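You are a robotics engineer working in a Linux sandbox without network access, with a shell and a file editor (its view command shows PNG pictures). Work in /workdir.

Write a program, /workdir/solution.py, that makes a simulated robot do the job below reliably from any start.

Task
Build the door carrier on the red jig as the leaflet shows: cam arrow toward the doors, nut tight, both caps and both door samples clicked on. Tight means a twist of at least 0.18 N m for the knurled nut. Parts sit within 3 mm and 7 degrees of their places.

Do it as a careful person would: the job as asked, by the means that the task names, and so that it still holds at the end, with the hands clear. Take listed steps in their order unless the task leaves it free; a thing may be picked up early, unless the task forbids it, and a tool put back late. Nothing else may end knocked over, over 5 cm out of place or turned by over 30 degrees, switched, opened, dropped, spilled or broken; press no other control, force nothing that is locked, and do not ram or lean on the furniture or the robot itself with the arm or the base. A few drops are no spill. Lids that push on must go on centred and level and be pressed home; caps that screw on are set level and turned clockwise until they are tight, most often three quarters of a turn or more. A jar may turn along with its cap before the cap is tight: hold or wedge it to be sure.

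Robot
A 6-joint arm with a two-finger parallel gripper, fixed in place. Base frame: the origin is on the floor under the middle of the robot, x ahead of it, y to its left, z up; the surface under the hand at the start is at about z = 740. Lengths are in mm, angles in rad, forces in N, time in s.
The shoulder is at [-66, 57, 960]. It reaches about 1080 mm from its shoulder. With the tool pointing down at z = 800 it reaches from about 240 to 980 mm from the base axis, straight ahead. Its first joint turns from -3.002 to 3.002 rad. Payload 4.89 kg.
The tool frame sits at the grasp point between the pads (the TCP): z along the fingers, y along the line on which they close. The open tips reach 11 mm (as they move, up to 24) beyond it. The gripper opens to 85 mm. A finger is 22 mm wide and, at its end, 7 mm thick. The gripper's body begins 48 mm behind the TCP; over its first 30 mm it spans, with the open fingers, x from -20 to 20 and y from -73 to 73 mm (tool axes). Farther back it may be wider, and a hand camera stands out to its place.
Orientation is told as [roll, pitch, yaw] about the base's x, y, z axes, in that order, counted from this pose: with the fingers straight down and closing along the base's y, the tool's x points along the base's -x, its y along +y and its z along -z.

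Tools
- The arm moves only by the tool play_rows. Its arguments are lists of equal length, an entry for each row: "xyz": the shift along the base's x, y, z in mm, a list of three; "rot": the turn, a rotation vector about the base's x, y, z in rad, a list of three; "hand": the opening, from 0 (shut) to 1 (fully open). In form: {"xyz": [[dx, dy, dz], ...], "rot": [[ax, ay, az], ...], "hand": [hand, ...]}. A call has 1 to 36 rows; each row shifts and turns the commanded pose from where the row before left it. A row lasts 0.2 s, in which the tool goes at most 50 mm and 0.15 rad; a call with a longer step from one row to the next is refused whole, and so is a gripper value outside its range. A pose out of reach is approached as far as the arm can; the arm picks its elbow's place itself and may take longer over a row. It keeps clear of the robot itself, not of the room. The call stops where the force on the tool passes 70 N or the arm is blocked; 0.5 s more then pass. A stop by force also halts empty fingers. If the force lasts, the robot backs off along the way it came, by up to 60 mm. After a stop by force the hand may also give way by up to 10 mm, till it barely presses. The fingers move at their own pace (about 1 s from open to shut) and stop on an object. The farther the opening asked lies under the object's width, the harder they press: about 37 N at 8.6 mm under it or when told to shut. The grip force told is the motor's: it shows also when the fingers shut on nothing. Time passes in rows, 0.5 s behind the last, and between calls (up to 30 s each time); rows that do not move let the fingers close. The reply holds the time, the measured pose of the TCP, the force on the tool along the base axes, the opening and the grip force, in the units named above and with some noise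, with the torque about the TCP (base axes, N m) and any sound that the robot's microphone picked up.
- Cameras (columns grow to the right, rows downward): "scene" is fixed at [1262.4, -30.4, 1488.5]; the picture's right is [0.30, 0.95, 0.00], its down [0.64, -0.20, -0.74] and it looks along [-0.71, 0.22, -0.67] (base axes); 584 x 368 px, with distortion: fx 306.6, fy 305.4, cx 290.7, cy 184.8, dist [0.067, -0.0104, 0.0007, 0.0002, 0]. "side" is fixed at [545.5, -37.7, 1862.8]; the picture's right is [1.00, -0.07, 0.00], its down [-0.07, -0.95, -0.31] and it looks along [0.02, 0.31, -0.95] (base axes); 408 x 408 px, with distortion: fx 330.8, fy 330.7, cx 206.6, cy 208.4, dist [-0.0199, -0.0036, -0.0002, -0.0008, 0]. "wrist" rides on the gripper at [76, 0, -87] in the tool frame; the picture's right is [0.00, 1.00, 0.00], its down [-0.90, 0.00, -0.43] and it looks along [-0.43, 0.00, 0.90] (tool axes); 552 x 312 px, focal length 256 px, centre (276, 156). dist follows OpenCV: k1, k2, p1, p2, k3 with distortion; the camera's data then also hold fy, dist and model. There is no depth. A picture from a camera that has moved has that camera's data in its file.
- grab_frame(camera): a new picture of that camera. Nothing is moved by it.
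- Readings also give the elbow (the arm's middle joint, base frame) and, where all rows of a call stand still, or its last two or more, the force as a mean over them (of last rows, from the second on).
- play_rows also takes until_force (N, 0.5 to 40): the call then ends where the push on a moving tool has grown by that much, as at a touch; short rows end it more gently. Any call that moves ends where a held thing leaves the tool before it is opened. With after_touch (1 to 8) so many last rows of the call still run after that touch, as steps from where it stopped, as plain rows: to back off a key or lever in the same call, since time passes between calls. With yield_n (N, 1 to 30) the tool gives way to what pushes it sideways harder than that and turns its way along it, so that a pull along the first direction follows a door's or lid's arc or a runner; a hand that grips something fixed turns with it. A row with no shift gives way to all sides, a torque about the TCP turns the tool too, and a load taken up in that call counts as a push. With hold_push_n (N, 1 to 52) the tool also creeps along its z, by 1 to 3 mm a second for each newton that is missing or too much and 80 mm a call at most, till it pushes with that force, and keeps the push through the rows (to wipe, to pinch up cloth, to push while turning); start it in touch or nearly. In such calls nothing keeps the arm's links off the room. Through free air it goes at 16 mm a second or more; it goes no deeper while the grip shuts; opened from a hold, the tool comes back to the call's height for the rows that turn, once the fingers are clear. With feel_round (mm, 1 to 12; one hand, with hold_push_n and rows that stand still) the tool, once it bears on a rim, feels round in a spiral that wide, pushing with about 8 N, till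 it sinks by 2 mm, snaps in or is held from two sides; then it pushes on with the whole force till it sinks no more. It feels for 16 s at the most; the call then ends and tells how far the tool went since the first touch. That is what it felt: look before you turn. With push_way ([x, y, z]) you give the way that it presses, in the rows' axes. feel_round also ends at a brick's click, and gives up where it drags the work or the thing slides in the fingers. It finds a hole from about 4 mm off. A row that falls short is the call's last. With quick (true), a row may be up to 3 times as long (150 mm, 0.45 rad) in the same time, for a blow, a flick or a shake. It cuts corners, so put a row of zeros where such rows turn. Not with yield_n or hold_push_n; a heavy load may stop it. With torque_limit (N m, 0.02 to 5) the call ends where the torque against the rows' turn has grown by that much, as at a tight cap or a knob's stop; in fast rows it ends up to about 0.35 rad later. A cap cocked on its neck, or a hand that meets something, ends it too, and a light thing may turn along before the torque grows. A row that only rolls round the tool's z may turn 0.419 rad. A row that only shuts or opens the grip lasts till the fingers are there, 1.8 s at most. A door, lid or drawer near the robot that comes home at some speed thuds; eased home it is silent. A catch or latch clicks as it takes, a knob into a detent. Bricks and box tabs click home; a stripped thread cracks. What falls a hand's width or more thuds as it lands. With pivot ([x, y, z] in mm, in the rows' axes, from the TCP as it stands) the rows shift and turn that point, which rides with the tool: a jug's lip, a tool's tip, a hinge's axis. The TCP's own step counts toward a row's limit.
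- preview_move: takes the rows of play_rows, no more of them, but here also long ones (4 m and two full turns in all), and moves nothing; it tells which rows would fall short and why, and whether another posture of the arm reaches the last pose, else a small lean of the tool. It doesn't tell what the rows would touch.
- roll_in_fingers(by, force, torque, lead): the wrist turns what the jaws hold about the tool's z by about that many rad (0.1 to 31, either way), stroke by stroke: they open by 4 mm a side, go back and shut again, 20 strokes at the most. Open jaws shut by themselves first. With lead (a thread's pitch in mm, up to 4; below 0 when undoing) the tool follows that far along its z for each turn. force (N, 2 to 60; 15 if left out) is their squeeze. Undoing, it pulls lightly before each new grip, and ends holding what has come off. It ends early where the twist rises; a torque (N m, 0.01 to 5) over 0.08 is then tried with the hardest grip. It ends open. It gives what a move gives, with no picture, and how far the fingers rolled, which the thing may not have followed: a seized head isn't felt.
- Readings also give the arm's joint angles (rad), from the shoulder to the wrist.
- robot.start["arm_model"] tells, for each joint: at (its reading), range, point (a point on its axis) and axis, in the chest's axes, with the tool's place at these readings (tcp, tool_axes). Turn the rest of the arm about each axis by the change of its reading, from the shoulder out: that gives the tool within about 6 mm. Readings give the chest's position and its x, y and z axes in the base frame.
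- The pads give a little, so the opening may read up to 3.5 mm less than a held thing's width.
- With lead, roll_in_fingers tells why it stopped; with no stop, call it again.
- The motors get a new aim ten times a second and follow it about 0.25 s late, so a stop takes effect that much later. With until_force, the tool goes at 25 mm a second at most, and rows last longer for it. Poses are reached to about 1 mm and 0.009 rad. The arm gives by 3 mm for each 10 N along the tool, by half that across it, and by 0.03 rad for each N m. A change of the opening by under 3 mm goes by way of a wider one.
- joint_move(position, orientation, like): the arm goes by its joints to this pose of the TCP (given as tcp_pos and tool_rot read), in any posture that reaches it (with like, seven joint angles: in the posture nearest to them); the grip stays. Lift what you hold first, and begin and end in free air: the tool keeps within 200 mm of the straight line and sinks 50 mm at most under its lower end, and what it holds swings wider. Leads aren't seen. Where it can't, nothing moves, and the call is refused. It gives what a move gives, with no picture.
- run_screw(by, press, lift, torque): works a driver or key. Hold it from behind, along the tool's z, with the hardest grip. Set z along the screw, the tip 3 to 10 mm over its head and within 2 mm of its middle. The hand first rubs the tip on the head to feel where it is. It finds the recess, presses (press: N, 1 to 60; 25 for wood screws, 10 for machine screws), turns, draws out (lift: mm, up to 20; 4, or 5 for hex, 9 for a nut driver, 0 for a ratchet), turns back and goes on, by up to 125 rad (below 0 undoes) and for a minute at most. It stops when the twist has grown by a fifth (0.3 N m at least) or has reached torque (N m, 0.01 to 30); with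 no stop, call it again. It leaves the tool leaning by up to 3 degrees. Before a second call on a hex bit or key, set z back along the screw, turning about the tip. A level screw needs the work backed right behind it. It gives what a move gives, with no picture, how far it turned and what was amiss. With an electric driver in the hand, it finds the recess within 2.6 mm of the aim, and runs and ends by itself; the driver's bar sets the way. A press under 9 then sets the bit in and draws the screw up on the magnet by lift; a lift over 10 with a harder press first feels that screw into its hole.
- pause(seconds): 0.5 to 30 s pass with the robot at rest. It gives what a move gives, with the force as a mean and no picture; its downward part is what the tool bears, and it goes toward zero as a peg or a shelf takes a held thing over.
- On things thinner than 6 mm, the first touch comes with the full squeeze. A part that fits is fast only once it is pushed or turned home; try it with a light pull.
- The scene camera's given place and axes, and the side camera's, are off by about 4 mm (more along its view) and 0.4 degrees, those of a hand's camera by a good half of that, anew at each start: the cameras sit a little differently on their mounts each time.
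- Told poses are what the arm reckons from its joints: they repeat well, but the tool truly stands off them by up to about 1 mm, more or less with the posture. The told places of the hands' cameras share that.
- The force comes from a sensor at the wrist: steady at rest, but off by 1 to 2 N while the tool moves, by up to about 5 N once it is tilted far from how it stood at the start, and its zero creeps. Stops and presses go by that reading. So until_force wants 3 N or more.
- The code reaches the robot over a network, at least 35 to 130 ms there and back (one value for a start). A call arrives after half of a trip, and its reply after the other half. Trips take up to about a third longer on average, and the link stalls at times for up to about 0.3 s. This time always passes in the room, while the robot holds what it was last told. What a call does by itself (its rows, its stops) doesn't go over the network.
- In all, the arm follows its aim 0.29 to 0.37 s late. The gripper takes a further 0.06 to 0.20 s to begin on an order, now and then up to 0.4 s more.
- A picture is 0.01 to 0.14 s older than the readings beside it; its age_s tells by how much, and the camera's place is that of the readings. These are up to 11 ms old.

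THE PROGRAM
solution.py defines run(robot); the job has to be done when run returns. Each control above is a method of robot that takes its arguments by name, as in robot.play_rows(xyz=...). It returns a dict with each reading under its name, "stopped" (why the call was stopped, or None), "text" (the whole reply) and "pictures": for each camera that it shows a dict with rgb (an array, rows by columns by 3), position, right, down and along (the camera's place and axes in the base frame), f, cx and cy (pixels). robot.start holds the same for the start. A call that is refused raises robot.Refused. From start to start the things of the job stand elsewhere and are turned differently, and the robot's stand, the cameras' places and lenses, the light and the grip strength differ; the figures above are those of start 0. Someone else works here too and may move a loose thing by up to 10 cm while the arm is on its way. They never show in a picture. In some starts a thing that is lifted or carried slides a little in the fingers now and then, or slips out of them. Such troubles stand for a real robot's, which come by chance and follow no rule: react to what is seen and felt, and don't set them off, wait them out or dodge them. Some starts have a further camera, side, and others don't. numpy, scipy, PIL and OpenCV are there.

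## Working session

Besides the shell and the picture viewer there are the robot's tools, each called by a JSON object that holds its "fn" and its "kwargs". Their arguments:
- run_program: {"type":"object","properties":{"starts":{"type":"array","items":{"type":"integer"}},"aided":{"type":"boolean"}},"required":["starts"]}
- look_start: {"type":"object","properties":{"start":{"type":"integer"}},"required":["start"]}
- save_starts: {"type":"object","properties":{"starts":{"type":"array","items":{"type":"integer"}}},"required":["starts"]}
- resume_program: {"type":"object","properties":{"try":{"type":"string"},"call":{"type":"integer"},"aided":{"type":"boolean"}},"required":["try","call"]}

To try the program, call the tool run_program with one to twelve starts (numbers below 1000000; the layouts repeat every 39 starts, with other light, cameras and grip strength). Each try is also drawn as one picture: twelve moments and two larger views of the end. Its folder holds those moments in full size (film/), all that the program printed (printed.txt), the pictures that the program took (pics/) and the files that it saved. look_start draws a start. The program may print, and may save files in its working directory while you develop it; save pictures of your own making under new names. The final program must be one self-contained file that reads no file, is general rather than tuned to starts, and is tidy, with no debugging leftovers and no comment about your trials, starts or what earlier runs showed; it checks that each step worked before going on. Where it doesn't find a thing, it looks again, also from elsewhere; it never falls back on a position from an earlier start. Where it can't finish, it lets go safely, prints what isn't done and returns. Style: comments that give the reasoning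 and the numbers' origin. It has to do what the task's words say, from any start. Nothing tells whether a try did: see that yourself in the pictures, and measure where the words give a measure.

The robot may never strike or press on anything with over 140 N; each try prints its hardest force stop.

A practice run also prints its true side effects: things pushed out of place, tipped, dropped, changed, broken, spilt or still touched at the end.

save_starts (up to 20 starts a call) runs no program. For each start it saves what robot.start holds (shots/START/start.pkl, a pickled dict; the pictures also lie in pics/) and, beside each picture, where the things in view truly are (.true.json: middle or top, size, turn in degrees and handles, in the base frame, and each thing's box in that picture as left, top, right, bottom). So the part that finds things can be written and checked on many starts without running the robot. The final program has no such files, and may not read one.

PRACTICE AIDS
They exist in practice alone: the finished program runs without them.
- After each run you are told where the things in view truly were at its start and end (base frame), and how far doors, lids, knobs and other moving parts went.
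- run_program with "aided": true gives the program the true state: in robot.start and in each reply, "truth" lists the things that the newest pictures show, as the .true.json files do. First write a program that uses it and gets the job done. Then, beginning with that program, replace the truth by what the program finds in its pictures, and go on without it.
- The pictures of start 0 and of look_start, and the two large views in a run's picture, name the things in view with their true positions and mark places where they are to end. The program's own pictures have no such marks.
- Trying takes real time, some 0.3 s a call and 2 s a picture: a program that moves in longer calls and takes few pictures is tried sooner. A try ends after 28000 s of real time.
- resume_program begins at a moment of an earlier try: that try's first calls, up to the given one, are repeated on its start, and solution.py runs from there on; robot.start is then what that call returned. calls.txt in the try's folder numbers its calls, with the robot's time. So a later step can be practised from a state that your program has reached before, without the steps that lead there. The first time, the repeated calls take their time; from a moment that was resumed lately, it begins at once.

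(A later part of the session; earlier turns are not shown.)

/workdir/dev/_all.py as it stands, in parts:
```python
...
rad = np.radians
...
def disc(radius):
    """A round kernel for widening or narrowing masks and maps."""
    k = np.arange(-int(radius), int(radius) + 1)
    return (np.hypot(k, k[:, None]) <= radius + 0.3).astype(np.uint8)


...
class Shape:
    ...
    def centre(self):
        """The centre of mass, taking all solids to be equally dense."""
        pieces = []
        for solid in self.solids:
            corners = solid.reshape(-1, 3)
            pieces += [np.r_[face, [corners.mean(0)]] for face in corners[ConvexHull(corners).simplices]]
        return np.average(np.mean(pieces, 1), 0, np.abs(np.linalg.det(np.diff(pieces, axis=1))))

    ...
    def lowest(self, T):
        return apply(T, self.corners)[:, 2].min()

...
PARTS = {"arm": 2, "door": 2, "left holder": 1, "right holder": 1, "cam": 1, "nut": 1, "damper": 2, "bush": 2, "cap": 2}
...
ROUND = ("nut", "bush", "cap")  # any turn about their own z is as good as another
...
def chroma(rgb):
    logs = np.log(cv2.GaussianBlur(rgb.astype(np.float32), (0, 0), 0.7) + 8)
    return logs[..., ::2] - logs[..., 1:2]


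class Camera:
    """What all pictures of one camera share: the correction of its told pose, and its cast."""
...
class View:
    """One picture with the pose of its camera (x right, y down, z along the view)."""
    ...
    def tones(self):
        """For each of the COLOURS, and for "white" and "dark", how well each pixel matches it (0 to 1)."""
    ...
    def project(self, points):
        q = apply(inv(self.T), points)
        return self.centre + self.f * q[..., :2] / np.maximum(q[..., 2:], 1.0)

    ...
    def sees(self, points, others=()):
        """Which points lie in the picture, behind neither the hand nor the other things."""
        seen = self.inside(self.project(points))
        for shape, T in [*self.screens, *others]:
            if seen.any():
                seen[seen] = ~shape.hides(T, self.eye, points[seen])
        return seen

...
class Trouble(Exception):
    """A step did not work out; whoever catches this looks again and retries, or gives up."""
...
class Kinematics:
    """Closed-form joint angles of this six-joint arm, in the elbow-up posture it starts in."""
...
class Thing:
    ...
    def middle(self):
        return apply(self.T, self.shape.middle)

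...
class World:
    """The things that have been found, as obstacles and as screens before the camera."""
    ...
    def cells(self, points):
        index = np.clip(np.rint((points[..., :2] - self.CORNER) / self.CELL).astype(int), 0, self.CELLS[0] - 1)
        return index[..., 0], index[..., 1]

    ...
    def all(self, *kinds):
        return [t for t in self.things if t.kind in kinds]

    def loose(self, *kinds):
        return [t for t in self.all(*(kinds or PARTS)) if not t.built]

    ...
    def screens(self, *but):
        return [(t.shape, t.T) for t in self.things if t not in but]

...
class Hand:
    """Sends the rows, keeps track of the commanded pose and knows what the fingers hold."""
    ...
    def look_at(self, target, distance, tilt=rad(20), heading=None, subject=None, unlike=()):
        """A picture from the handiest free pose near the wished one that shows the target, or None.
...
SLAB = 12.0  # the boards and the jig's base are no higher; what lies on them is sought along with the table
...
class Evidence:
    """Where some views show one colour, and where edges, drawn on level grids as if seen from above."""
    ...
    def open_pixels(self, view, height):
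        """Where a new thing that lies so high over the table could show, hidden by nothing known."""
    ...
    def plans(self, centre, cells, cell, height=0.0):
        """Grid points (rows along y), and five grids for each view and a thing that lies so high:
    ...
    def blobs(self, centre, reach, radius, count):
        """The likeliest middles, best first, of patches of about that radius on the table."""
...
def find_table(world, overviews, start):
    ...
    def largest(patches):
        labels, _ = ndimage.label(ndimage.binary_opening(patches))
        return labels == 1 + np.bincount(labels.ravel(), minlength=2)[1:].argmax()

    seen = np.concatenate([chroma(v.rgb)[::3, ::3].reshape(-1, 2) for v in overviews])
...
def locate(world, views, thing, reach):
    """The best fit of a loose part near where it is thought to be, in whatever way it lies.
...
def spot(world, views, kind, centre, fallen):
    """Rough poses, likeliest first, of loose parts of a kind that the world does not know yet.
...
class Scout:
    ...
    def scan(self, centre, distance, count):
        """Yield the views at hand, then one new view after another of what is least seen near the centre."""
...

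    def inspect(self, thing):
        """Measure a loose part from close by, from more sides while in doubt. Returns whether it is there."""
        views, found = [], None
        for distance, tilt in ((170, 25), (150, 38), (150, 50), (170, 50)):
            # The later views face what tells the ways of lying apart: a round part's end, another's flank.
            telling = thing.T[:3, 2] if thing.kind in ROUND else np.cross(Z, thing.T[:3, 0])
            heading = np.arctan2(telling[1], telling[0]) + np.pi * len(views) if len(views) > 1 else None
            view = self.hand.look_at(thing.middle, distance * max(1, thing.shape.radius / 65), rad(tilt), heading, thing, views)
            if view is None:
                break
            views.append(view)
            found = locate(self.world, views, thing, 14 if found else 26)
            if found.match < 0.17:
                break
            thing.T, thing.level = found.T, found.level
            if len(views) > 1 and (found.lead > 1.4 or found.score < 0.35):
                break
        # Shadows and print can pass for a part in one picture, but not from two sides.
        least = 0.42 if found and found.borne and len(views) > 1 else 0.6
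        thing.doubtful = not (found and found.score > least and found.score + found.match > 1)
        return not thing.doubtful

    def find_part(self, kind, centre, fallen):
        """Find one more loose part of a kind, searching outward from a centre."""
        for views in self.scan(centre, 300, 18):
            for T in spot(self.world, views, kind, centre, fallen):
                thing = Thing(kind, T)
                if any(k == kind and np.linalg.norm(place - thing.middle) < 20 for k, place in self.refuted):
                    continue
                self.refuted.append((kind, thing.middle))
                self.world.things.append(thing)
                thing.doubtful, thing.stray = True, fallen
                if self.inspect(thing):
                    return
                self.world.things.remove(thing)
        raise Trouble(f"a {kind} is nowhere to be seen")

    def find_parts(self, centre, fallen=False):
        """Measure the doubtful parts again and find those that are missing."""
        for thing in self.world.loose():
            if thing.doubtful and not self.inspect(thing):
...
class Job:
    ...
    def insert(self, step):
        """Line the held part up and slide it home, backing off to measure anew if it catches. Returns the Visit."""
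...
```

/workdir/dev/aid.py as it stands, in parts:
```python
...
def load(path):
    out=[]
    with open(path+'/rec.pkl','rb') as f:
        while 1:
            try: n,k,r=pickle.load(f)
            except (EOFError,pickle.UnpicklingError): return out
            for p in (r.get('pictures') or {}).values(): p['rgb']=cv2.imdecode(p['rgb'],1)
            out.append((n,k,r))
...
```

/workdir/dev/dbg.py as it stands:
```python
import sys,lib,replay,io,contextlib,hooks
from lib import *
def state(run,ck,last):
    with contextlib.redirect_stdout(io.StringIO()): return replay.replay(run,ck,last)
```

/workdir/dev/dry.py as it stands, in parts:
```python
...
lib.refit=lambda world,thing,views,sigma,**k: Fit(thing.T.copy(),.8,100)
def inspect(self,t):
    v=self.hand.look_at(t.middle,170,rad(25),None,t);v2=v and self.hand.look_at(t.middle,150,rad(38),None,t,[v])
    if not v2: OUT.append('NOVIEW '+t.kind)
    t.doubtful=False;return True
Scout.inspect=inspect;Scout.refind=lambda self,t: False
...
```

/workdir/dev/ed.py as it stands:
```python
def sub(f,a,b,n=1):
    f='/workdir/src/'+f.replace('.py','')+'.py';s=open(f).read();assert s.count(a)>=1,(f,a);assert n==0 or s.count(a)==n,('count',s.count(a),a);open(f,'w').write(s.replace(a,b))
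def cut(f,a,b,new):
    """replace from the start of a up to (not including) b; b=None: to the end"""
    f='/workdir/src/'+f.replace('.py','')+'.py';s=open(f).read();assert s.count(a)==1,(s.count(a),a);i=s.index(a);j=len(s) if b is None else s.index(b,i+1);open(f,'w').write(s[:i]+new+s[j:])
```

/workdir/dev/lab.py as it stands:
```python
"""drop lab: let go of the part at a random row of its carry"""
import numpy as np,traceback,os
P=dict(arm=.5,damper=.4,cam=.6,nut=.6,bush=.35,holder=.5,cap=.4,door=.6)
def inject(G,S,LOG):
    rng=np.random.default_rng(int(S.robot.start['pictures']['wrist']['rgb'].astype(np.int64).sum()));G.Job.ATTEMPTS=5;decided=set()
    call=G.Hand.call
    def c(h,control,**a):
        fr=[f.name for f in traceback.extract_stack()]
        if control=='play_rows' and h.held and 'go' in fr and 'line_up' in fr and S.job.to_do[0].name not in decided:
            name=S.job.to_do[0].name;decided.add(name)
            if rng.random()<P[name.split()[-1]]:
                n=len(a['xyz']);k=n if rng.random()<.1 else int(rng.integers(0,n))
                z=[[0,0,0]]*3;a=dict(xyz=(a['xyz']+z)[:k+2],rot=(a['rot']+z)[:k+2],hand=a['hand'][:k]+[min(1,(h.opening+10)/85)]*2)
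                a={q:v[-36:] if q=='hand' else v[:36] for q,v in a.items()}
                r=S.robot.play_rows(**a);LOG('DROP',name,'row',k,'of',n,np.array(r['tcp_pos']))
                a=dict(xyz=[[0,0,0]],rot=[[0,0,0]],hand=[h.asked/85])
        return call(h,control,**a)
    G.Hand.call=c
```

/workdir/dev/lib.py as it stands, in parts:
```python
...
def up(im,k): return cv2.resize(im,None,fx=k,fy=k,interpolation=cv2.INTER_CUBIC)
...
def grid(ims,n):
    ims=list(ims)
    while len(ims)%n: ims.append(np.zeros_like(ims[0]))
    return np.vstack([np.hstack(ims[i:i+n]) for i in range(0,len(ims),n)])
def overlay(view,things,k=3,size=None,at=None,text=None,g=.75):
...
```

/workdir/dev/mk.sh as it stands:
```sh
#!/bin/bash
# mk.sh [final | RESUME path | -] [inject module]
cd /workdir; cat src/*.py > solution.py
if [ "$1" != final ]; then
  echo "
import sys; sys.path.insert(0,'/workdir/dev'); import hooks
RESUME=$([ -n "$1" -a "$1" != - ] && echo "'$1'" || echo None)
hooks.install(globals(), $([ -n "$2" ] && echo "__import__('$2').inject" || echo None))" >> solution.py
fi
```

```bash
cd /workdir/dev; cat > /tmp/e4.py <<'EOF'
from ed import *
cut('f_scout','    def inspect(self',None,'''    def inspect(self, thing):
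        """Measure a loose part from close by, from more sides while in doubt.

        Returns the margin by which the pictures bear it out; below zero they do not.
        """
        views, found = [], None
        for distance, tilt in ((170, 25), (150, 38), (150, 50), (170, 50)):
            # The later views face what tells the ways of lying apart: a round part's end, another's flank.
            telling = thing.T[:3, 2] if thing.kind in ROUND else np.cross(Z, thing.T[:3, 0])
            heading = np.arctan2(telling[1], telling[0]) + np.pi * len(views) if len(views) > 1 else None
            view = self.hand.look_at(thing.middle, distance * max(1, thing.shape.radius / 65), rad(tilt), heading, thing, views)
            if view is None:
                break
            views.append(view)
            found = locate(self.world, views, thing, 14 if found else 26)
            if found.match < 0.17 and found.score < 0.65:  # a glint takes the colour away, but not the edges
                return -1.0
            thing.T, thing.level = found.T, found.level
            if len(views) > 1 and (found.lead > 1.4 or found.score < 0.35):
                break
        if not found:
            return -1.0
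        # Shadows and print can pass for a part in one picture, but not from two sides. On the jig
        # the colour proves little, as the parts there share it.
        high = thing.shape.lowest(thing.T) > self.world.table + 50
        least = 0.6 if len(views) < 2 or not found.borne else 0.55 if high else 0.42
        margin = found.score - max(least, min(1 - found.match, 0.72))
        thing.doubtful = margin < 0
        return margin

    def find_part(self, kind, centre, fallen):
        """Find one more loose part of a kind, searching outward from a centre.

        If the whole table shows nothing better, one that only just fell short will do: it is
        looked at once more before it is gripped.
        """
        margins = {}
        for views in self.scan(centre, 300, 18):
            for T in spot(self.world, views, kind, centre, fallen):
                thing = Thing(kind, T)
                if sum(k == kind and np.linalg.norm(place - thing.middle) < 20 for k, place in self.refuted) > len(margins) // 4:
                    continue
                self.refuted.append((kind, thing.middle))
                self.world.things.append(thing)
                thing.doubtful, thing.stray = True, fallen
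                margins[thing] = self.inspect(thing)
                if not thing.doubtful:
                    return
                self.world.things.remove(thing)
        if max(margins.values(), default=-1) < -0.1:
            raise Trouble(f"a {kind} is nowhere to be seen")
        self.world.things.append(max(margins, key=margins.get))

    def find_parts(self, centre, fallen=False):
        """Measure the doubtful parts again and find those that are missing."""
        for thing in self.world.loose():
            if thing.doubtful and self.inspect(thing) < 0:
                self.world.things.remove(thing)
        for kind, count in PARTS.items():
            for _ in range(count - len(self.world.all(kind))):
                self.find_part(kind, centre, fallen)
''')
sub('f_scout',"        for views in self.scan(centre, 300, 18):\n            for T in spot(","        for count, views in enumerate(self.scan(centre, 300, 18)):\n            for T in spot(")
sub('f_scout',"""                if sum(k == kind and np.linalg.norm(place - thing.middle) < 20 for k, place in self.refuted) > len(margins) // 4:
                    continue
""","""                if sum(k == kind and np.linalg.norm(place - thing.middle) < 20 for k, place in self.refuted) > count // 6:
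                    continue  # as the search drags on, a place gets a second and a third look
""")
EOF
PYTHONPATH=. python3 /tmp/e4.py; sed -i 's/t.doubtful=False;return True/t.doubtful=False;return 1/' dry.py
python3 - <<'EOF'
s=open('/workdir/dev/lab.py').read()
s=s.replace("G.Job.ATTEMPTS=5","G.Job.ATTEMPTS=4").replace("    G.Hand.call=c\n","""    G.Hand.call=c
    ts=G.Job.take_stock;lost=[]
    def stock(j):
        if lost: raise G.Trouble('lab: lost')
        try: ts(j)
        except G.Trouble as e:
            if 'nowhere' in str(e): lost.append(1)
            raise
    G.Job.take_stock=stock
""")
open('/workdir/dev/lab.py','w').write(s)
EOF
./mk.sh - lab; python3 -c "import lib"
```

```text
(no output)
```

{"fn": "run_program", "kwargs": {"starts": [104,105,106,107,108,109], "aided": true}}

```text
start 104: the program ran to its end; ended at 1540 s after 558 calls; force stops 0; side effects: none; picture: runs/022_start104/film.png
truly, at the start (base frame, mm): carrier jig middle [481.0, 495.0, 809.0], turned -45.0 degrees; carrier arm middle [239.0, 593.0, 791.0], turned -135.0 degrees; damper middle [146.0, 479.0, 749.0], turned 123.0 degrees; pivot bush middle [255.0, 460.0, 744.0], turned 149.0 degrees; left door holder middle [82.0, 654.0, 765.0], turned 135.0 degrees; carrier arm middle [579.0, 253.0, 791.0], turned -135.0 degrees; damper middle [475.0, 238.0, 749.0], turned -108.0 degrees; pivot bush middle [764.0, 463.0, 744.0], turned 62.0 degrees; right door holder middle [640.0, 97.0, 765.0], turned 135.0 degrees; cam middle [358.0, 862.0, 746.0], turned -100.0 degrees; pivot cap middle [192.0, 706.0, 759.0], turned -39.0 degrees; door sample middle [239.0, 780.0, 802.0], turned -135.0 degrees; pivot cap middle [843.0, 209.0, 747.0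], turned 132.0 degrees; door sample middle [765.0, 253.0, 802.0], turned 45.0 degrees; knurled nut middle [772.0, 92.0, 747.0], turned 169.0 degrees; parts board middle [209.0, 675.0, 762.0], turned -45.0 degrees
truly, at the end (base frame, mm): carrier jig middle [481.0, 495.0, 809.0], turned -45.0 degrees; carrier arm middle [384.0, 531.0, 847.0], turned 180.0 degrees; damper middle [576.0, 535.0, 849.0], turned -45.0 degrees; pivot bush middle [294.0, 532.0, 835.0], turned -135.0 degrees; left door holder middle [300.0, 511.0, 852.0], turned 0.0 degrees; carrier arm middle [517.0, 399.0, 847.0], turned -90.0 degrees; damper middle [520.0, 590.0, 849.0], turned 135.0 degrees; pivot bush middle [517.0, 309.0, 835.0], turned 126.0 degrees; right door holder middle [496.0, 315.0, 852.0], turned -90.0 degrees; cam middle [511.0, 525.0, 859.0], turned -45.0 degrees; pivot cap middle [294.0, 531.0, 874.0], turned 52.0 degrees; door sample middle [294.0, 453.0, 814.0], turned 0.0 degrees; pivot cap middle [517.0, 309.0, 873.0], turned 21.0 degrees; door sample middle [438.0, 308.0, 814.0], turned -90.0 degrees; knurled nut middle [516.0, 530.0, 872.0], turned 95.0 degrees; parts board middle [209.0, 675.0, 762.0], turned -45.0 degrees
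right damper: the damper slipped out of the fingers
nut: the nut slipped out of the fingers
right bush: the bush slipped out of the fingers
right holder: the right holder slipped out of the fingers
right cap: the cap slipped out of the fingers
left cap: the cap slipped out of the fingers
The door carrier is built.
cpu 235

start 105: the program ran to its end; ended at 978 s after 339 calls; force stops 0; side effects: dc holder r on the floor; picture: runs/022_start105/film.png
truly, at the start (base frame, mm): carrier jig middle [622.0, 425.0, 809.0], turned -45.0 degrees; carrier arm middle [350.0, 520.0, 791.0], turned -135.0 degrees; damper middle [418.0, 307.0, 749.0], turned -43.0 degrees; pivot bush middle [240.0, 539.0, 756.0], turned -69.0 degrees; left door holder middle [193.0, 581.0, 765.0], turned 135.0 degrees; carrier arm middle [720.0, 183.0, 791.0], turned -135.0 degrees; damper middle [874.0, 361.0, 747.0], turned 123.0 degrees; pivot bush middle [931.0, 106.0, 751.0], turned -25.0 degrees; right door holder middle [782.0, 26.0, 765.0], turned 135.0 degrees; cam middle [581.0, 790.0, 746.0], turned 152.0 degrees; pivot cap middle [464.0, 558.0, 750.0], turned 40.0 degrees; door sample middle [349.0, 707.0, 802.0], turned -135.0 degrees; pivot cap middle [944.0, 63.0, 747.0], turned 135.0 degrees; door sample middle [907.0, 182.0, 802.0], turned 45.0 degrees; knurled nut middle [804.0, 151.0, 759.0], turned -122.0 degrees; parts board middle [319.0, 603.0, 762.0], turned -45.0 degrees
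truly, at the end (base frame, mm): carrier jig middle [622.0, 425.0, 809.0], turned -45.0 degrees; carrier arm middle [525.0, 459.0, 847.0], turned -180.0 degrees; damper middle [717.0, 463.0, 849.0], turned -45.0 degrees; pivot bush middle [656.0, 237.0, 835.0], turned 20.0 degrees; left door holder middle [193.0, 581.0, 765.0], turned 135.0 degrees; carrier arm middle [657.0, 328.0, 847.0], turned -90.0 degrees; damper middle [661.0, 520.0, 849.0], turned 135.0 degrees; pivot bush middle [435.0, 459.0, 835.0], turned 14.0 degrees; right door holder middle [463.0, 124.0, 13.0], turned 134.0 degrees; cam middle [653.0, 455.0, 859.0], turned -45.0 degrees; pivot cap middle [464.0, 558.0, 750.0], turned 40.0 degrees; door sample middle [349.0, 707.0, 802.0], turned -135.0 degrees; pivot cap middle [944.0, 63.0, 747.0], turned 135.0 degrees; door sample middle [907.0, 182.0, 802.0], turned 45.0 degrees; knurled nut middle [657.0, 460.0, 872.0], turned -111.0 degrees; parts board middle [803.0, 152.0, 762.0], turned -45.0 degrees
left damper: the damper is not where it was
right holder: the right holder slipped out of the fingers
right holder: a right holder is nowhere to be seen
right holder: lab: lost
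right holder: lab: lost
Giving up: the right holder did not work out in 4 attempts. Not done: right holder, left holder, right cap, left cap, right door, left door.
cpu 172

start 106: the program ran to its end; ended at 536 s after 214 calls; force stops 0; side effects: none; picture: runs/022_start106/film.png
truly, at the start (base frame, mm): carrier jig middle [740.0, -240.0, 809.0], turned -90.0 degrees; carrier arm middle [629.0, 36.0, 791.0], turned -176.0 degrees; damper middle [514.0, 87.0, 761.0], turned 16.0 degrees; pivot bush middle [815.0, 42.0, 756.0], turned -111.0 degrees; left door holder middle [550.0, 185.0, 765.0], turned 94.0 degrees; carrier arm middle [633.0, -504.0, 791.0], turned -176.0 degrees; damper middle [567.0, -265.0, 749.0], turned -104.0 degrees; pivot bush middle [519.0, -352.0, 744.0], turned 162.0 degrees; right door holder middle [576.0, -663.0, 765.0], turned 94.0 degrees; cam middle [917.0, 66.0, 746.0], turned 119.0 degrees; door sample middle [750.0, 179.0, 802.0], turned -176.0 degrees; pivot cap middle [472.0, -446.0, 747.0], turned 45.0 degrees; door sample middle [773.0, -627.0, 802.0], turned 4.0 degrees; knurled nut middle [852.0, -463.0, 747.0], turned -169.0 degrees; parts board middle [659.0, 119.0, 762.0], turned -86.0 degrees
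truly, at the end (base frame, mm): carrier jig middle [740.0, -240.0, 809.0], turned -90.0 degrees; carrier arm middle [697.0, -146.0, 847.0], turned 135.0 degrees; damper middle [514.0, 87.0, 761.0], turned 16.0 degrees; pivot bush middle [815.0, 42.0, 756.0], turned -111.0 degrees; left door holder middle [550.0, 185.0, 765.0], turned 94.0 degrees; carrier arm middle [697.0, -334.0, 847.0], turned -135.0 degrees; damper middle [835.0, -280.0, 849.0], turned -90.0 degrees; pivot bush middle [519.0, -352.0, 744.0], turned 162.0 degrees; right door holder middle [576.0, -663.0, 765.0], turned 94.0 degrees; cam middle [917.0, 66.0, 746.0], turned 119.0 degrees; pivot cap middle [731.0, 100.0, 759.0], turned -63.0 degrees; door sample middle [750.0, 179.0, 802.0], turned -176.0 degrees; pivot cap middle [472.0, -446.0, 747.0], turned 45.0 degrees; door sample middle [773.0, -627.0, 802.0], turned 4.0 degrees; knurled nut middle [852.0, -463.0, 747.0], turned -169.0 degrees; leaflet middle [1025.0, -218.0, 873.0], turned -89.0 degrees
right arm: the arm slipped out of the fingers
left arm: the arm slipped out of the fingers
right damper: the damper slipped out of the fingers
right damper: a damper is nowhere to be seen
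right damper: lab: lost
right damper: lab: lost
Giving up: the right damper did not work out in 4 attempts. Not done: right damper, left damper, cam, nut, right bush, left bush, right holder, left holder, right cap, left cap, right door, left door.
cpu 153

start 107: the program ran to its end; ended at 1937 s after 754 calls; force stops 0; side effects: none; picture: runs/022_start107/film.png
truly, at the start (base frame, mm): carrier jig middle [623.0, 425.0, 809.0], turned -45.0 degrees; carrier arm middle [355.0, 522.0, 791.0], turned -136.0 degrees; damper middle [473.0, 737.0, 749.0], turned -42.0 degrees; pivot bush middle [546.0, 674.0, 744.0], turned 109.0 degrees; left door holder middle [199.0, 585.0, 765.0], turned 134.0 degrees; carrier arm middle [733.0, 136.0, 791.0], turned -133.0 degrees; damper middle [815.0, 150.0, 761.0], turned 53.0 degrees; pivot bush middle [545.0, 191.0, 744.0], turned 155.0 degrees; right door holder middle [801.0, -18.0, 765.0], turned 137.0 degrees; cam middle [228.0, 507.0, 758.0], turned -21.0 degrees; pivot cap middle [393.0, 385.0, 747.0], turned -79.0 degrees; door sample middle [356.0, 709.0, 802.0], turned -136.0 degrees; pivot cap middle [590.0, 151.0, 747.0], turned -21.0 degrees; door sample middle [920.0, 142.0, 802.0], turned 47.0 degrees; knurled nut middle [925.0, 22.0, 747.0], turned -82.0 degrees; parts board middle [325.0, 605.0, 762.0], turned -46.0 degrees
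truly, at the end (base frame, mm): carrier jig middle [623.0, 425.0, 809.0], turned -45.0 degrees; carrier arm middle [525.0, 460.0, 847.0], turned -180.0 degrees; damper middle [717.0, 464.0, 849.0], turned -45.0 degrees; pivot bush middle [436.0, 460.0, 835.0], turned 113.0 degrees; left door holder middle [199.0, 585.0, 765.0], turned 134.0 degrees; carrier arm middle [657.0, 328.0, 847.0], turned -90.0 degrees; damper middle [662.0, 519.0, 849.0], turned 135.0 degrees; pivot bush middle [658.0, 238.0, 835.0], turned 169.0 degrees; right door holder middle [124.0, 686.0, 762.0], turned 150.0 degrees; cam middle [653.0, 455.0, 859.0], turned -45.0 degrees; pivot cap middle [393.0, 385.0, 747.0], turned -79.0 degrees; door sample middle [356.0, 709.0, 802.0], turned -136.0 degrees; pivot cap middle [590.0, 151.0, 747.0], turned -21.0 degrees; door sample middle [920.0, 142.0, 802.0], turned 47.0 degrees; knurled nut middle [658.0, 460.0, 872.0], turned -49.0 degrees; parts board middle [325.0, 605.0, 762.0], turned -46.0 degrees
left damper: the damper slipped out of the fingers
nut: the nut slipped out of the fingers
left bush: the bush slipped out of the fingers
right holder: the right holder slipped out of the fingers
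right holder: no grip takes the right holder to its seat
right holder: no grip takes the right holder to its seat
right holder: no grip takes the right holder to its seat
Giving up: the right holder did not work out in 4 attempts. Not done: right holder, left holder, right cap, left cap, right door, left door.
cpu 360

start 108: the program ran to its end; ended at 261 s after 108 calls; force stops 0; side effects: none; picture: runs/022_start108/film.png
truly, at the start (base frame, mm): carrier jig middle [552.0, 566.0, 809.0], turned -45.0 degrees; carrier arm middle [331.0, 655.0, 791.0], turned -134.0 degrees; damper middle [244.0, 683.0, 761.0], turned -38.0 degrees; pivot bush middle [174.0, 579.0, 744.0], turned -23.0 degrees; left door holder middle [174.0, 716.0, 765.0], turned 136.0 degrees; carrier arm middle [675.0, 302.0, 791.0], turned -139.0 degrees; damper middle [550.0, 346.0, 749.0], turned -69.0 degrees; pivot bush middle [575.0, 211.0, 751.0], turned 66.0 degrees; right door holder middle [727.0, 142.0, 765.0], turned 131.0 degrees; cam middle [415.0, 430.0, 746.0], turned 73.0 degrees; pivot cap middle [237.0, 531.0, 747.0], turned 69.0 degrees; door sample middle [329.0, 842.0, 802.0], turned -134.0 degrees; pivot cap middle [662.0, 154.0, 759.0], turned 103.0 degrees; door sample middle [862.0, 290.0, 802.0], turned 41.0 degrees; knurled nut middle [838.0, 433.0, 756.0], turned -77.0 degrees; parts board middle [756.0, 266.0, 762.0], turned -49.0 degrees
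truly, at the end (base frame, mm): carrier jig middle [552.0, 566.0, 809.0], turned -45.0 degrees; carrier arm middle [331.0, 655.0, 791.0], turned -134.0 degrees; damper middle [244.0, 683.0, 761.0], turned -38.0 degrees; pivot bush middle [174.0, 579.0, 744.0], turned -23.0 degrees; left door holder middle [174.0, 716.0, 765.0], turned 136.0 degrees; carrier arm middle [675.0, 302.0, 791.0], turned -139.0 degrees; damper middle [550.0, 346.0, 749.0], turned -69.0 degrees; pivot bush middle [575.0, 211.0, 751.0], turned 66.0 degrees; right door holder middle [727.0, 142.0, 765.0], turned 131.0 degrees; cam middle [415.0, 430.0, 746.0], turned 73.0 degrees; pivot cap middle [237.0, 531.0, 747.0], turned 69.0 degrees; door sample middle [329.0, 842.0, 802.0], turned -134.0 degrees; pivot cap middle [662.0, 154.0, 759.0], turned 103.0 degrees; door sample middle [862.0, 290.0, 802.0], turned 41.0 degrees; knurled nut middle [838.0, 433.0, 756.0], turned -77.0 degrees; leaflet middle [654.0, 835.0, 873.0], turned -52.0 degrees
search for the parts: a damper is nowhere to be seen
search for the parts: a damper is nowhere to be seen
search for the parts: lab: lost
search for the parts: lab: lost
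Giving up: the search for the parts did not work out in 4 attempts. Not done: right arm, left arm, right damper, left damper, cam, nut, right bush, left bush, right holder, left holder, right cap, left cap, right door, left door.
cpu 45

start 109: the program ran to its end; ended at 1373 s after 556 calls; force stops 0; side effects: none; picture: runs/022_start109/film.png
truly, at the start (base frame, mm): carrier jig middle [552.0, 566.0, 809.0], turned -45.0 degrees; carrier arm middle [289.0, 663.0, 791.0], turned -130.0 degrees; damper middle [346.0, 635.0, 749.0], turned 45.0 degrees; pivot bush middle [294.0, 498.0, 744.0], turned 105.0 degrees; left door holder middle [127.0, 710.0, 765.0], turned 140.0 degrees; carrier arm middle [652.0, 320.0, 791.0], turned -136.0 degrees; damper middle [529.0, 210.0, 747.0], turned -95.0 degrees; pivot bush middle [768.0, 487.0, 752.0], turned -1.0 degrees; right door holder middle [711.0, 162.0, 765.0], turned 134.0 degrees; cam middle [453.0, 904.0, 746.0], turned 146.0 degrees; pivot cap middle [219.0, 726.0, 759.0], turned 76.0 degrees; door sample middle [271.0, 849.0, 802.0], turned -130.0 degrees; pivot cap middle [517.0, 276.0, 747.0], turned 172.0 degrees; door sample middle [839.0, 315.0, 802.0], turned 44.0 degrees; knurled nut middle [878.0, 215.0, 747.0], turned -133.0 degrees; parts board middle [734.0, 287.0, 762.0], turned -46.0 degrees
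truly, at the end (base frame, mm): carrier jig middle [552.0, 566.0, 809.0], turned -45.0 degrees; carrier arm middle [455.0, 602.0, 847.0], turned 180.0 degrees; damper middle [590.0, 661.0, 849.0], turned 135.0 degrees; pivot bush middle [586.0, 380.0, 835.0], turned -165.0 degrees; left door holder middle [370.0, 581.0, 852.0], turned 0.0 degrees; carrier arm middle [586.0, 470.0, 847.0], turned -90.0 degrees; damper middle [646.0, 605.0, 849.0], turned -46.0 degrees; pivot bush middle [364.0, 602.0, 835.0], turned 127.0 degrees; right door holder middle [565.0, 386.0, 852.0], turned -89.0 degrees; cam middle [582.0, 597.0, 859.0], turned -45.0 degrees; pivot cap middle [364.0, 602.0, 874.0], turned -164.0 degrees; door sample middle [364.0, 524.0, 814.0], turned 0.0 degrees; pivot cap middle [586.0, 379.0, 874.0], turned 147.0 degrees; door sample middle [508.0, 378.0, 814.0], turned -89.0 degrees; knurled nut middle [587.0, 601.0, 872.0], turned 137.0 degrees; parts board middle [251.0, 742.0, 762.0], turned -40.0 degrees
left arm: the arm slipped out of the fingers
right damper: the damper slipped out of the fingers
cam: the cam slipped out of the fingers
left bush: the bush slipped out of the fingers
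right cap: the cap slipped out of the fingers
left cap: the cap slipped out of the fingers
The door carrier is built.
cpu 159
```

```bash
cd /workdir/runs; f(){ grep -E "DROP|locate|spot.*\[|PICK|>>|thud|LAY" $1/log.txt | sed -n "/$2/,\$p" | cut -d' ' -f1,3- | sed 's/  */ /g' | cut -c1-135 | head -$3; echo; }; f 022_start108 "damper" 22; f 022_start106 "DROP right damper" 12; f 022_start105 "DROP right holder" 3;  grep -B3 "DROP right holder" 022_start105/log.txt | cut -c1-150;  f 022_start107 "DROP right holder" 60 | grep -v "holder [13]"
```

```text
26 spot damper 9 [547.0 352.0 740.0]
28 locate damper 1 0.71 0.68 lead 1.40 level 2 tilt 0.00 [547.8 352.6 740.0] truth[0.0 -0.5 0.1] t0
30 locate damper 2 0.67 0.77 lead 2.14 level 2 tilt 0.00 [547.7 352.7 740.0] truth[0.1 -0.6 0.1] t0
66 >> search for the parts: a damper is nowhere to be seen
107 >> search for the parts: a damper is nowhere to be seen
107 >> search for the parts: lab: lost
107 >> search for the parts: lab: lost
107 >> Giving up: the search for the parts did not work out in 4 attempts. Not done: right arm, left arm, right damper, left damper, ca

149 DROP right damper row 22 of 22 [834.4 -272.7 916.6]
150 >> right damper: the damper slipped out of the fingers
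155 locate damper 1 0.58 0.53 lead 1.20 level 2 tilt 180.00 [836.1 -272.3 866.3] truth[-1.1 -1.2 -8.4] t0
157 locate damper 2 0.45 0.54 lead 1.01 level 2 tilt 90.00 [827.4 -272.2 855.4] truth[-1.2 -1.2 -6.4] t0
159 locate damper 3 0.40 0.54 lead 1.00 level 2 tilt 90.00 [845.1 -272.5 855.4] truth[-1.1 -1.1 -6.4] t0
161 locate damper 4 0.38 0.57 lead 1.15 level 2 tilt 90.00 [827.0 -272.0 855.4] truth[-0.4 -0.9 -6.4] t0
161 spot damper 1 [834.0 -272.0 848.0]
163 locate damper 1 0.56 0.53 lead 1.25 level 2 tilt 180.00 [835.7 -272.0 866.3] truth[-0.5 -1.5 -8.4] t0
165 locate damper 2 0.44 0.53 lead 1.02 level 2 tilt 90.00 [827.7 -272.0 855.4] truth[-1.4 -1.3 -6.4] t0
167 locate damper 3 0.40 0.52 lead 1.10 level 2 tilt 90.00 [845.1 -272.0 855.4] truth[-1.2 -1.5 -6.4] t0
169 locate damper 4 0.37 0.56 lead 1.21 level 2 tilt 0.00 [840.4 -272.3 848.5] truth[-5.3 -1.3 -8.4] t0
173 spot damper 1 [834.0 -270.0 848.0]

278 DROP right holder row 22 of 23 [616.9 243.5 938.2]
279 >> right holder: the right holder slipped out of the fingers
286 locate right holder 1 0.65 0.62 lead 1.17 level 1 tilt 106.89 [660.1 243.4 852.9] truth[-182.1 -139.6 -842.5] t90

276 786/89   refit take_hold right holder 0.59 335 [-0.2 -0.1 -0.2 0.1 -0.1 -0.1] truth[0.5 1.2 -0.4] t90
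276 786/89   held 45.20 [-0.1 0.0 -0.4 -0.1 0.2 0.1]
278 789/91    ! play_rows thud, thud 
278 789/91 DROP right holder row 22 of 23 [616.9 243.5 938.2]
284 DROP right holder row 16 of 24 [708.3 236.5 925.9]
285 >> right holder: the right holder slipped out of the fingers
294 locate right holder 2 0.13 0.37 lead 1.06 level 2 tilt 180.00 [682.4 249.5 857.6] truth[124.2 78.6 -82.1] t90
294 spot right holder 2 [768.0 349.0 756.0]
298 locate right holder 2 0.38 0.77 lead 2.25 level 2 tilt 90.00 [814.7 337.3 755.9] truth[0.3 0.6 -0.4] t90
310 locate right holder 2 0.51 0.69 lead 3.83 level 2 tilt 90.00 [815.1 337.2 755.9] truth[-0.1 0.7 -0.4] t90
310 PICK right holder cost 8.87 lean [0.0 0.0] w 27.00 [25.0 -13.8 13.5] open 40.00 to put_aside [562.2 591.4 769.7]
320 LAY right holder
329 locate right holder 2 0.39 0.76 lead 9.00 level 2 tilt 90.00 [546.3 567.6 755.9] truth[0.8 0.5 -0.4] t90
335 locate right holder 2 0.47 0.76 lead 7.07 level 2 tilt 90.00 [546.5 567.6 755.9] truth[0.5 0.5 -0.4] t90
335 PICK right holder cost 8.72 lean [0.0 0.0] w 27.00 [25.0 -13.8 13.5] open 40.00 to put_aside [187.7 751.2 769.7]
343 LAY right holder
352 locate right holder 2 0.38 0.77 lead 9.00 level 2 tilt 90.00 [214.5 748.7 755.9] truth[-1.0 1.2 -0.4] t90
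358 locate right holder 2 0.49 0.77 lead 4.93 level 2 tilt 90.00 [213.5 750.5 755.9] truth[-0.0 0.6 -0.4] t90
358 PICK right holder cost 8.76 lean [0.0 0.0] w 27.00 [25.0 -13.8 13.5] open 40.00 to put_aside [147.7 711.2 769.7]
367 LAY right holder
376 locate right holder 2 0.39 0.78 lead 9.00 level 2 tilt 90.00 [176.5 709.0 755.9] truth[-1.0 1.1 -0.4] t90
382 locate right holder 2 0.50 0.78 lead 6.74 level 2 tilt 90.00 [175.5 710.6 755.9] truth[-0.1 0.4 -0.4] t90
382 PICK right holder cost 8.76 lean [0.0 0.0] w 27.00 [25.0 -13.8 13.5] open 40.00 to put_aside [187.7 751.2 769.7]
392 LAY right holder
401 locate right holder 2 0.39 0.77 lead 9.00 level 2 tilt 90.00 [214.9 749.7 755.9] truth[-1.4 1.3 -0.4] t90
407 locate right holder 2 0.50 0.77 lead 7.10 level 2 tilt 90.00 [214.0 752.1 755.9] truth[-0.5 0.0 -0.4] t90
407 PICK right holder cost 8.76 lean [0.0 0.0] w 27.00 [25.0 -13.8 13.5] open 40.00 to put_aside [147.7 711.2 769.7]
416 LAY right holder
425 locate right holder 2 0.40 0.77 lead 7.05 level 2 tilt 90.00 [174.1 710.7 755.9] truth[-0.6 1.6 -0.4] t90
431 locate right holder 2 0.50 0.77 lead 6.12 level 2 tilt 90.00 [173.5 712.2 755.9] truth[-0.1 1.0 -0.4] t90
431 PICK right holder cost 8.76 lean [0.0 0.0] w 27.00 [25.0 -13.8 13.5] open 40.00 to put_aside [182.7 746.2 769.7]
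441 LAY right holder
450 locate right holder 2 0.39 0.77 lead 9.00 level 2 tilt 90.00 [211.5 745.2 755.9] truth[-0.9 1.8 -0.4] t90
456 locate right holder 2 0.50 0.77 lead 4.91 level 2 tilt 90.00 [210.6 747.3 755.9] truth[-0.2 0.7 -0.4] t90
456 >> right holder: no grip takes the right holder to its seat
463 locate right holder 2 0.46 0.76 lead 5.20 level 2 tilt 90.00 [211.0 746.7 755.9] truth[-0.5 0.9 -0.4] t90
463 PICK right holder cost 8.69 lean [0.0 0.0] w 27.00 [25.0 -13.8 13.5] open 40.00 to put_aside [147.7 711.2 769.7]
471 LAY right holder
```

```bash
cd /workdir/dev; export OMP_NUM_THREADS=1 OPENBLAS_NUM_THREADS=1; cat > /tmp/t.py <<'EOF'
import sys;sys.path.insert(0,'/workdir/dev')
from dbg import *
sp=lib.spot;ims=[]
def spot(W,views,kind,centre,fallen):
    if kind=='damper' and len(W.all('damper'))==1:
        p=np.array([244,683,761.]);ev=Evidence(W,views,'blue')
        b=ev.blobs(np.r_[centre[:2],752],900,15,6)
        sys.stderr.write('%d %s sees %s blobs %s\n'%(hooks.S.robot.n,len(views),[int(v.sees(p[None],W.screens())[0]) for v in views],np.linalg.norm((b-p)[:,:2],axis=1).round()))
        for v in views:
            if v.sees(p[None],W.screens())[0] and len(ims)<10:
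                ims.append(overlay(v,[],3,(220,220),at=p));x,y=v.project(p).astype(int);c=chroma(v.rgb)[y,x]-v.camera.cast
                sys.stderr.write('  rgb %s chroma %s cast %s blue %.2f open %d\n'%(v.rgb[y,x],c,v.camera.cast,v.tones['blue'][y,x],ev.open_pixels(v,SLAB)[y,x]))
    return sp(W,views,kind,centre,fallen)
lib.spot=spot
j=state('022_start108',18,50)
cv2.imwrite('/workdir/v/see.png',grid(ims,5))
print([(t.kind,t.middle.round()) for t in j.world.things])
EOF
python3 /tmp/t.py 2>&1 | cut -c1-700
```

```text
Traceback (most recent call last):
  File "/tmp/t.py", line 16, in <module>
    cv2.imwrite('/workdir/v/see.png',grid(ims,5))
                                     ~~~~^^^^^^^
  File "/workdir/dev/lib.py", line 12, in grid
    return np.vstack([np.hstack(ims[i:i+n]) for i in range(0,len(ims),n)])
           ~~~~~~~~~^^^^^^^^^^^^^^^^^^^^^^^^^^^^^^^^^^^^^^^^^^^^^^^^^^^^^^
ValueError: need at least one array to concatenate
```

```bash
cd /workdir/dev; export OMP_NUM_THREADS=1 OPENBLAS_NUM_THREADS=1; sed -i "s/'022_start108',18,50/'022_start108',0,56/" /tmp/t.py; python3 /tmp/t.py 2>&1 | cut -c1-700
```

```text
30 9 sees [0, 1, 1, 0, 0, 1, 0, 0, 1] blobs []
  rgb [104 138 185] chroma [-0.18  0.27] cast [-0.11  0.02] blue 1.00 open 1
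  rgb [139 162 201] chroma [-0.04  0.19] cast [-0.11  0.02] blue 0.90 open 1
  rgb [ 76 131 192] chroma [-0.37  0.34] cast [-0.11  0.02] blue 0.99 open 1
  rgb [ 78 120 169] chroma [-0.28  0.31] cast [-0.11  0.02] blue 1.00 open 1
32 1 sees [0] blobs []
34 1 sees [1] blobs []
  rgb [ 71 101 140] chroma [-0.21  0.28] cast [-0.11  0.02] blue 1.00 open 1
36 1 sees [0] blobs []
38 1 sees [0] blobs []
40 1 sees [0] blobs []
42 1 sees [0] blobs []
44 1 sees [0] blobs []
46 1 sees [0] blobs []
48 1 sees [0] blobs []
50 1 sees [1] blobs []
  rgb [ 65  87 118] chroma [-0.13  0.25] cast [-0.11  0.02] blue 1.00 open 1
52 1 sees [0] blobs []
54 1 sees [0] blobs []
56 1 sees [0] blobs []
[('jig', array([552., 566., 809.])), ('leaflet', array([660., 839., 871.])), ('right board', array([756., 267., 762.])), ('arm', array([676., 302., 791.])), ('door', array([862., 289., 802.])), ('right holder', array([727., 141., 766.])), ('left board', array([301., 738., 762.])), ('arm', array([332., 656., 791.])), ('door', array([330., 842., 802.])), ('left holder', array([174., 715., 766.])), ('cam', array([415., 430., 746.])), ('nut', array([838., 433., 757.])), ('damper', array([550., 347., 749.]))]
```

View /workdir/v/see.png

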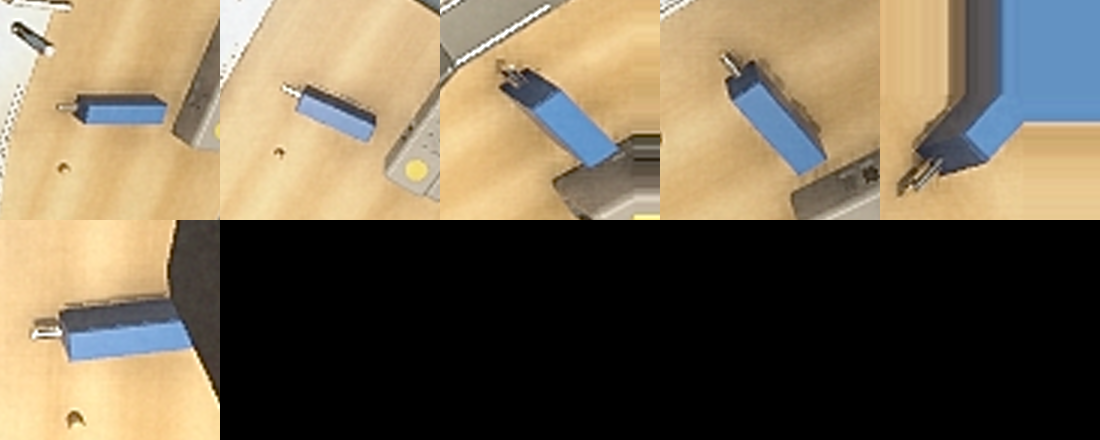

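```bash
cd /workdir/dev; export OMP_NUM_THREADS=1 OPENBLAS_NUM_THREADS=1; cat > /tmp/t.py <<'EOF'
import sys;sys.path.insert(0,'/workdir/dev')
from dbg import *
ft=lib.find_table;ims=[]
def find_table(W,ov,start):
    r=ft(W,ov,start)
    for v in ov+r:
        pts,pl=Evidence(W,[v],'table').plans(np.r_[W.kinematics.foot[:2],740],150,10)
        im=np.dstack([pl[0,1]*255,pl[0,0]*100,(W.top[W.cells(pts)]>0)*120]).astype(np.uint8)[70:290,110:290][::-1]
        ims.append(up(im,1.6))
    ims.append(cv2.resize(np.vstack([v.rgb[:,:,::-1] for v in ov]),ims[0].shape[1::-1]))
    return r
lib.find_table=find_table
j=state('022_start108',0,20);W=j.world
print(W.top[W.cells(np.array([244,683.]))])
cv2.imwrite('/workdir/v/see.png',grid(ims,len(ims)))
EOF
python3 /tmp/t.py 2>&1 | cut -c1-700
```

```text
-42.0
```

View /workdir/v/see.png

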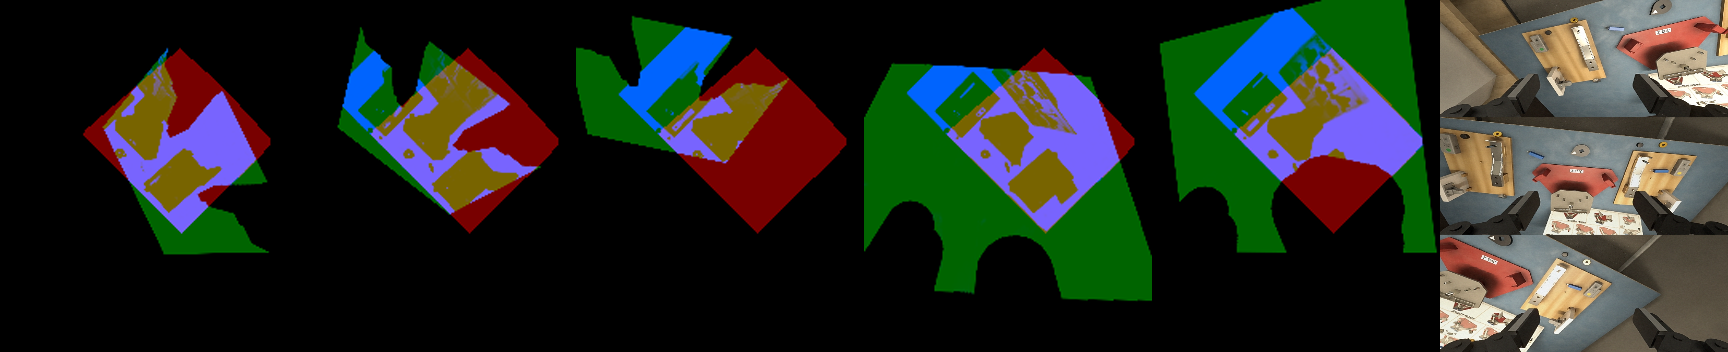

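```bash
cd /workdir/dev; export OMP_NUM_THREADS=1 OPENBLAS_NUM_THREADS=1; cat > /tmp/e5.py <<'EOF'
from ed import *
sub('e_find','''        labels, _ = ndimage.label(ndimage.binary_opening(patches))
        return labels == 1 + np.bincount(labels.ravel(), minlength=2)[1:].argmax()
''','''        """Things may cut the table in pieces, so patches of 2 square dm count as joined across 200 mm."""
        labels, _ = ndimage.label(ndimage.binary_opening(patches))
        patches = (labels > 0) & (np.bincount(labels.ravel())[labels] >= 200)
        labels, _ = ndimage.label(ndimage.binary_dilation(patches, disc(10)))
        return patches & (labels == 1 + np.bincount(labels[patches], minlength=2)[1:].argmax())
''')
EOF
PYTHONPATH=. python3 /tmp/e5.py; cat > tab.py <<'EOF'
from aid import *
import lib
def first(d,n):
    out=[]
    with open(d+'/rec.pkl','rb') as f:
        while len(out)<n:
            name,k,r=pickle.load(f)
            for p in (r.get('pictures') or {}).values(): p['rgb']=cv2.imdecode(p['rgb'],1)
            if name in('start','grab_frame'): out.append(r)
    return out
for d in sorted(glob.glob('/workdir/runs/0'+sys.argv[1]+'_*')):
    L=first(d,4);W=World(Kinematics(L[0]));cam=Camera()
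    ov=[View(r['pictures']['wrist'],cam,85) for r in L[1:]]
    find_table(W,ov,L[0]);pts=np.argwhere(W.top>0).astype(np.float32)*5
    (c,(a,b),ang)=cv2.minAreaRect(pts)
    print(os.path.basename(d)[:3]+'_'+os.path.basename(d)[9:],'%dx%d fill %.2f'%(max(a,b),min(a,b),len(pts)*25/a/b),end=' | ')
EOF
python3 tab.py '19'; python3 tab.py '2*'
```

```text
019_0 1244x813 fill 0.99 | 019_11 1251x820 fill 0.99 | 019_13 1237x813 fill 0.97 | 019_19 1251x813 fill 1.00 | 019_27 1237x813 fill 0.97 | 019_3 1237x806 fill 0.98 | 019_34 1251x827 fill 0.98 | 019_37 1258x820 fill 1.00 | 019_45 1272x841 fill 0.97 | 019_47 1223x806 fill 1.00 | 019_5 1237x820 fill 1.00 | 019_7 1237x827 fill 0.98 | 020_10 1223x813 fill 1.00 | 020_18 1258x841 fill 0.99 | 020_22 1237x813 fill 0.99 | 020_24 1258x848 fill 0.99 | 020_31 1269x1244 fill 0.78 | 020_32 1265x834 fill 0.94 | 020_46 1279x834 fill 0.98 | 020_55 1260x840 fill 0.99 | 020_58 1251x827 fill 0.99 | 020_66 1251x827 fill 1.00 | 020_76 1223x827 fill 0.98 | 020_86 1237x869 fill 0.98 | 021_100 1237x827 fill 1.00 | 021_101 1237x827 fill 0.99 | 021_102 1230x820 fill 0.97 | 021_103 1230x806 fill 0.99 | 022_104 1237x820 fill 0.97 | 022_105 1251x820 fill 0.99 | 022_106 1240x840 fill 0.98 | 022_107 1237x813 fill 0.96 | 022_108 1237x820 fill 0.99 | 022_109 1244x813 fill 1.00 | 
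```

```bash
cd /workdir/dev; export OMP_NUM_THREADS=1 OPENBLAS_NUM_THREADS=1; cat > /tmp/t.py <<'EOF'
import sys;sys.path.insert(0,'/workdir/dev');sys.argv=['','xx']
from tab import *
rows=[]
for d in('020_start31','020_start32'):
    L=first('/workdir/runs/'+d,4);W=World(Kinematics(L[0]));cam=Camera()
    ov=[View(r['pictures']['wrist'],cam,85) for r in L[1:]];ims=[]
    fx=find_table(W,ov,L[0])
    for vs in [ov]+[[v] for v in fx]:
        pts,pl=Evidence(W,vs,'table').plans(np.r_[W.kinematics.foot[:2],740],150,10)
        ims.append(np.dstack([pl[:,1].max(0)*255,pl[:,0].max(0)*100,(W.top[W.cells(pts)]>0)*120]).astype(np.uint8)[::-1])
    ims+=[cv2.resize(v.rgb[:,:,::-1],(301,301)) for v in fx]
    rows+=(ims+[ims[0]*0]*5)[:5]
cv2.imwrite('/workdir/v/see.png',grid(rows,5))
EOF
python3 /tmp/t.py 2>&1 | cut -c1-700
```

```text
(no output)
```

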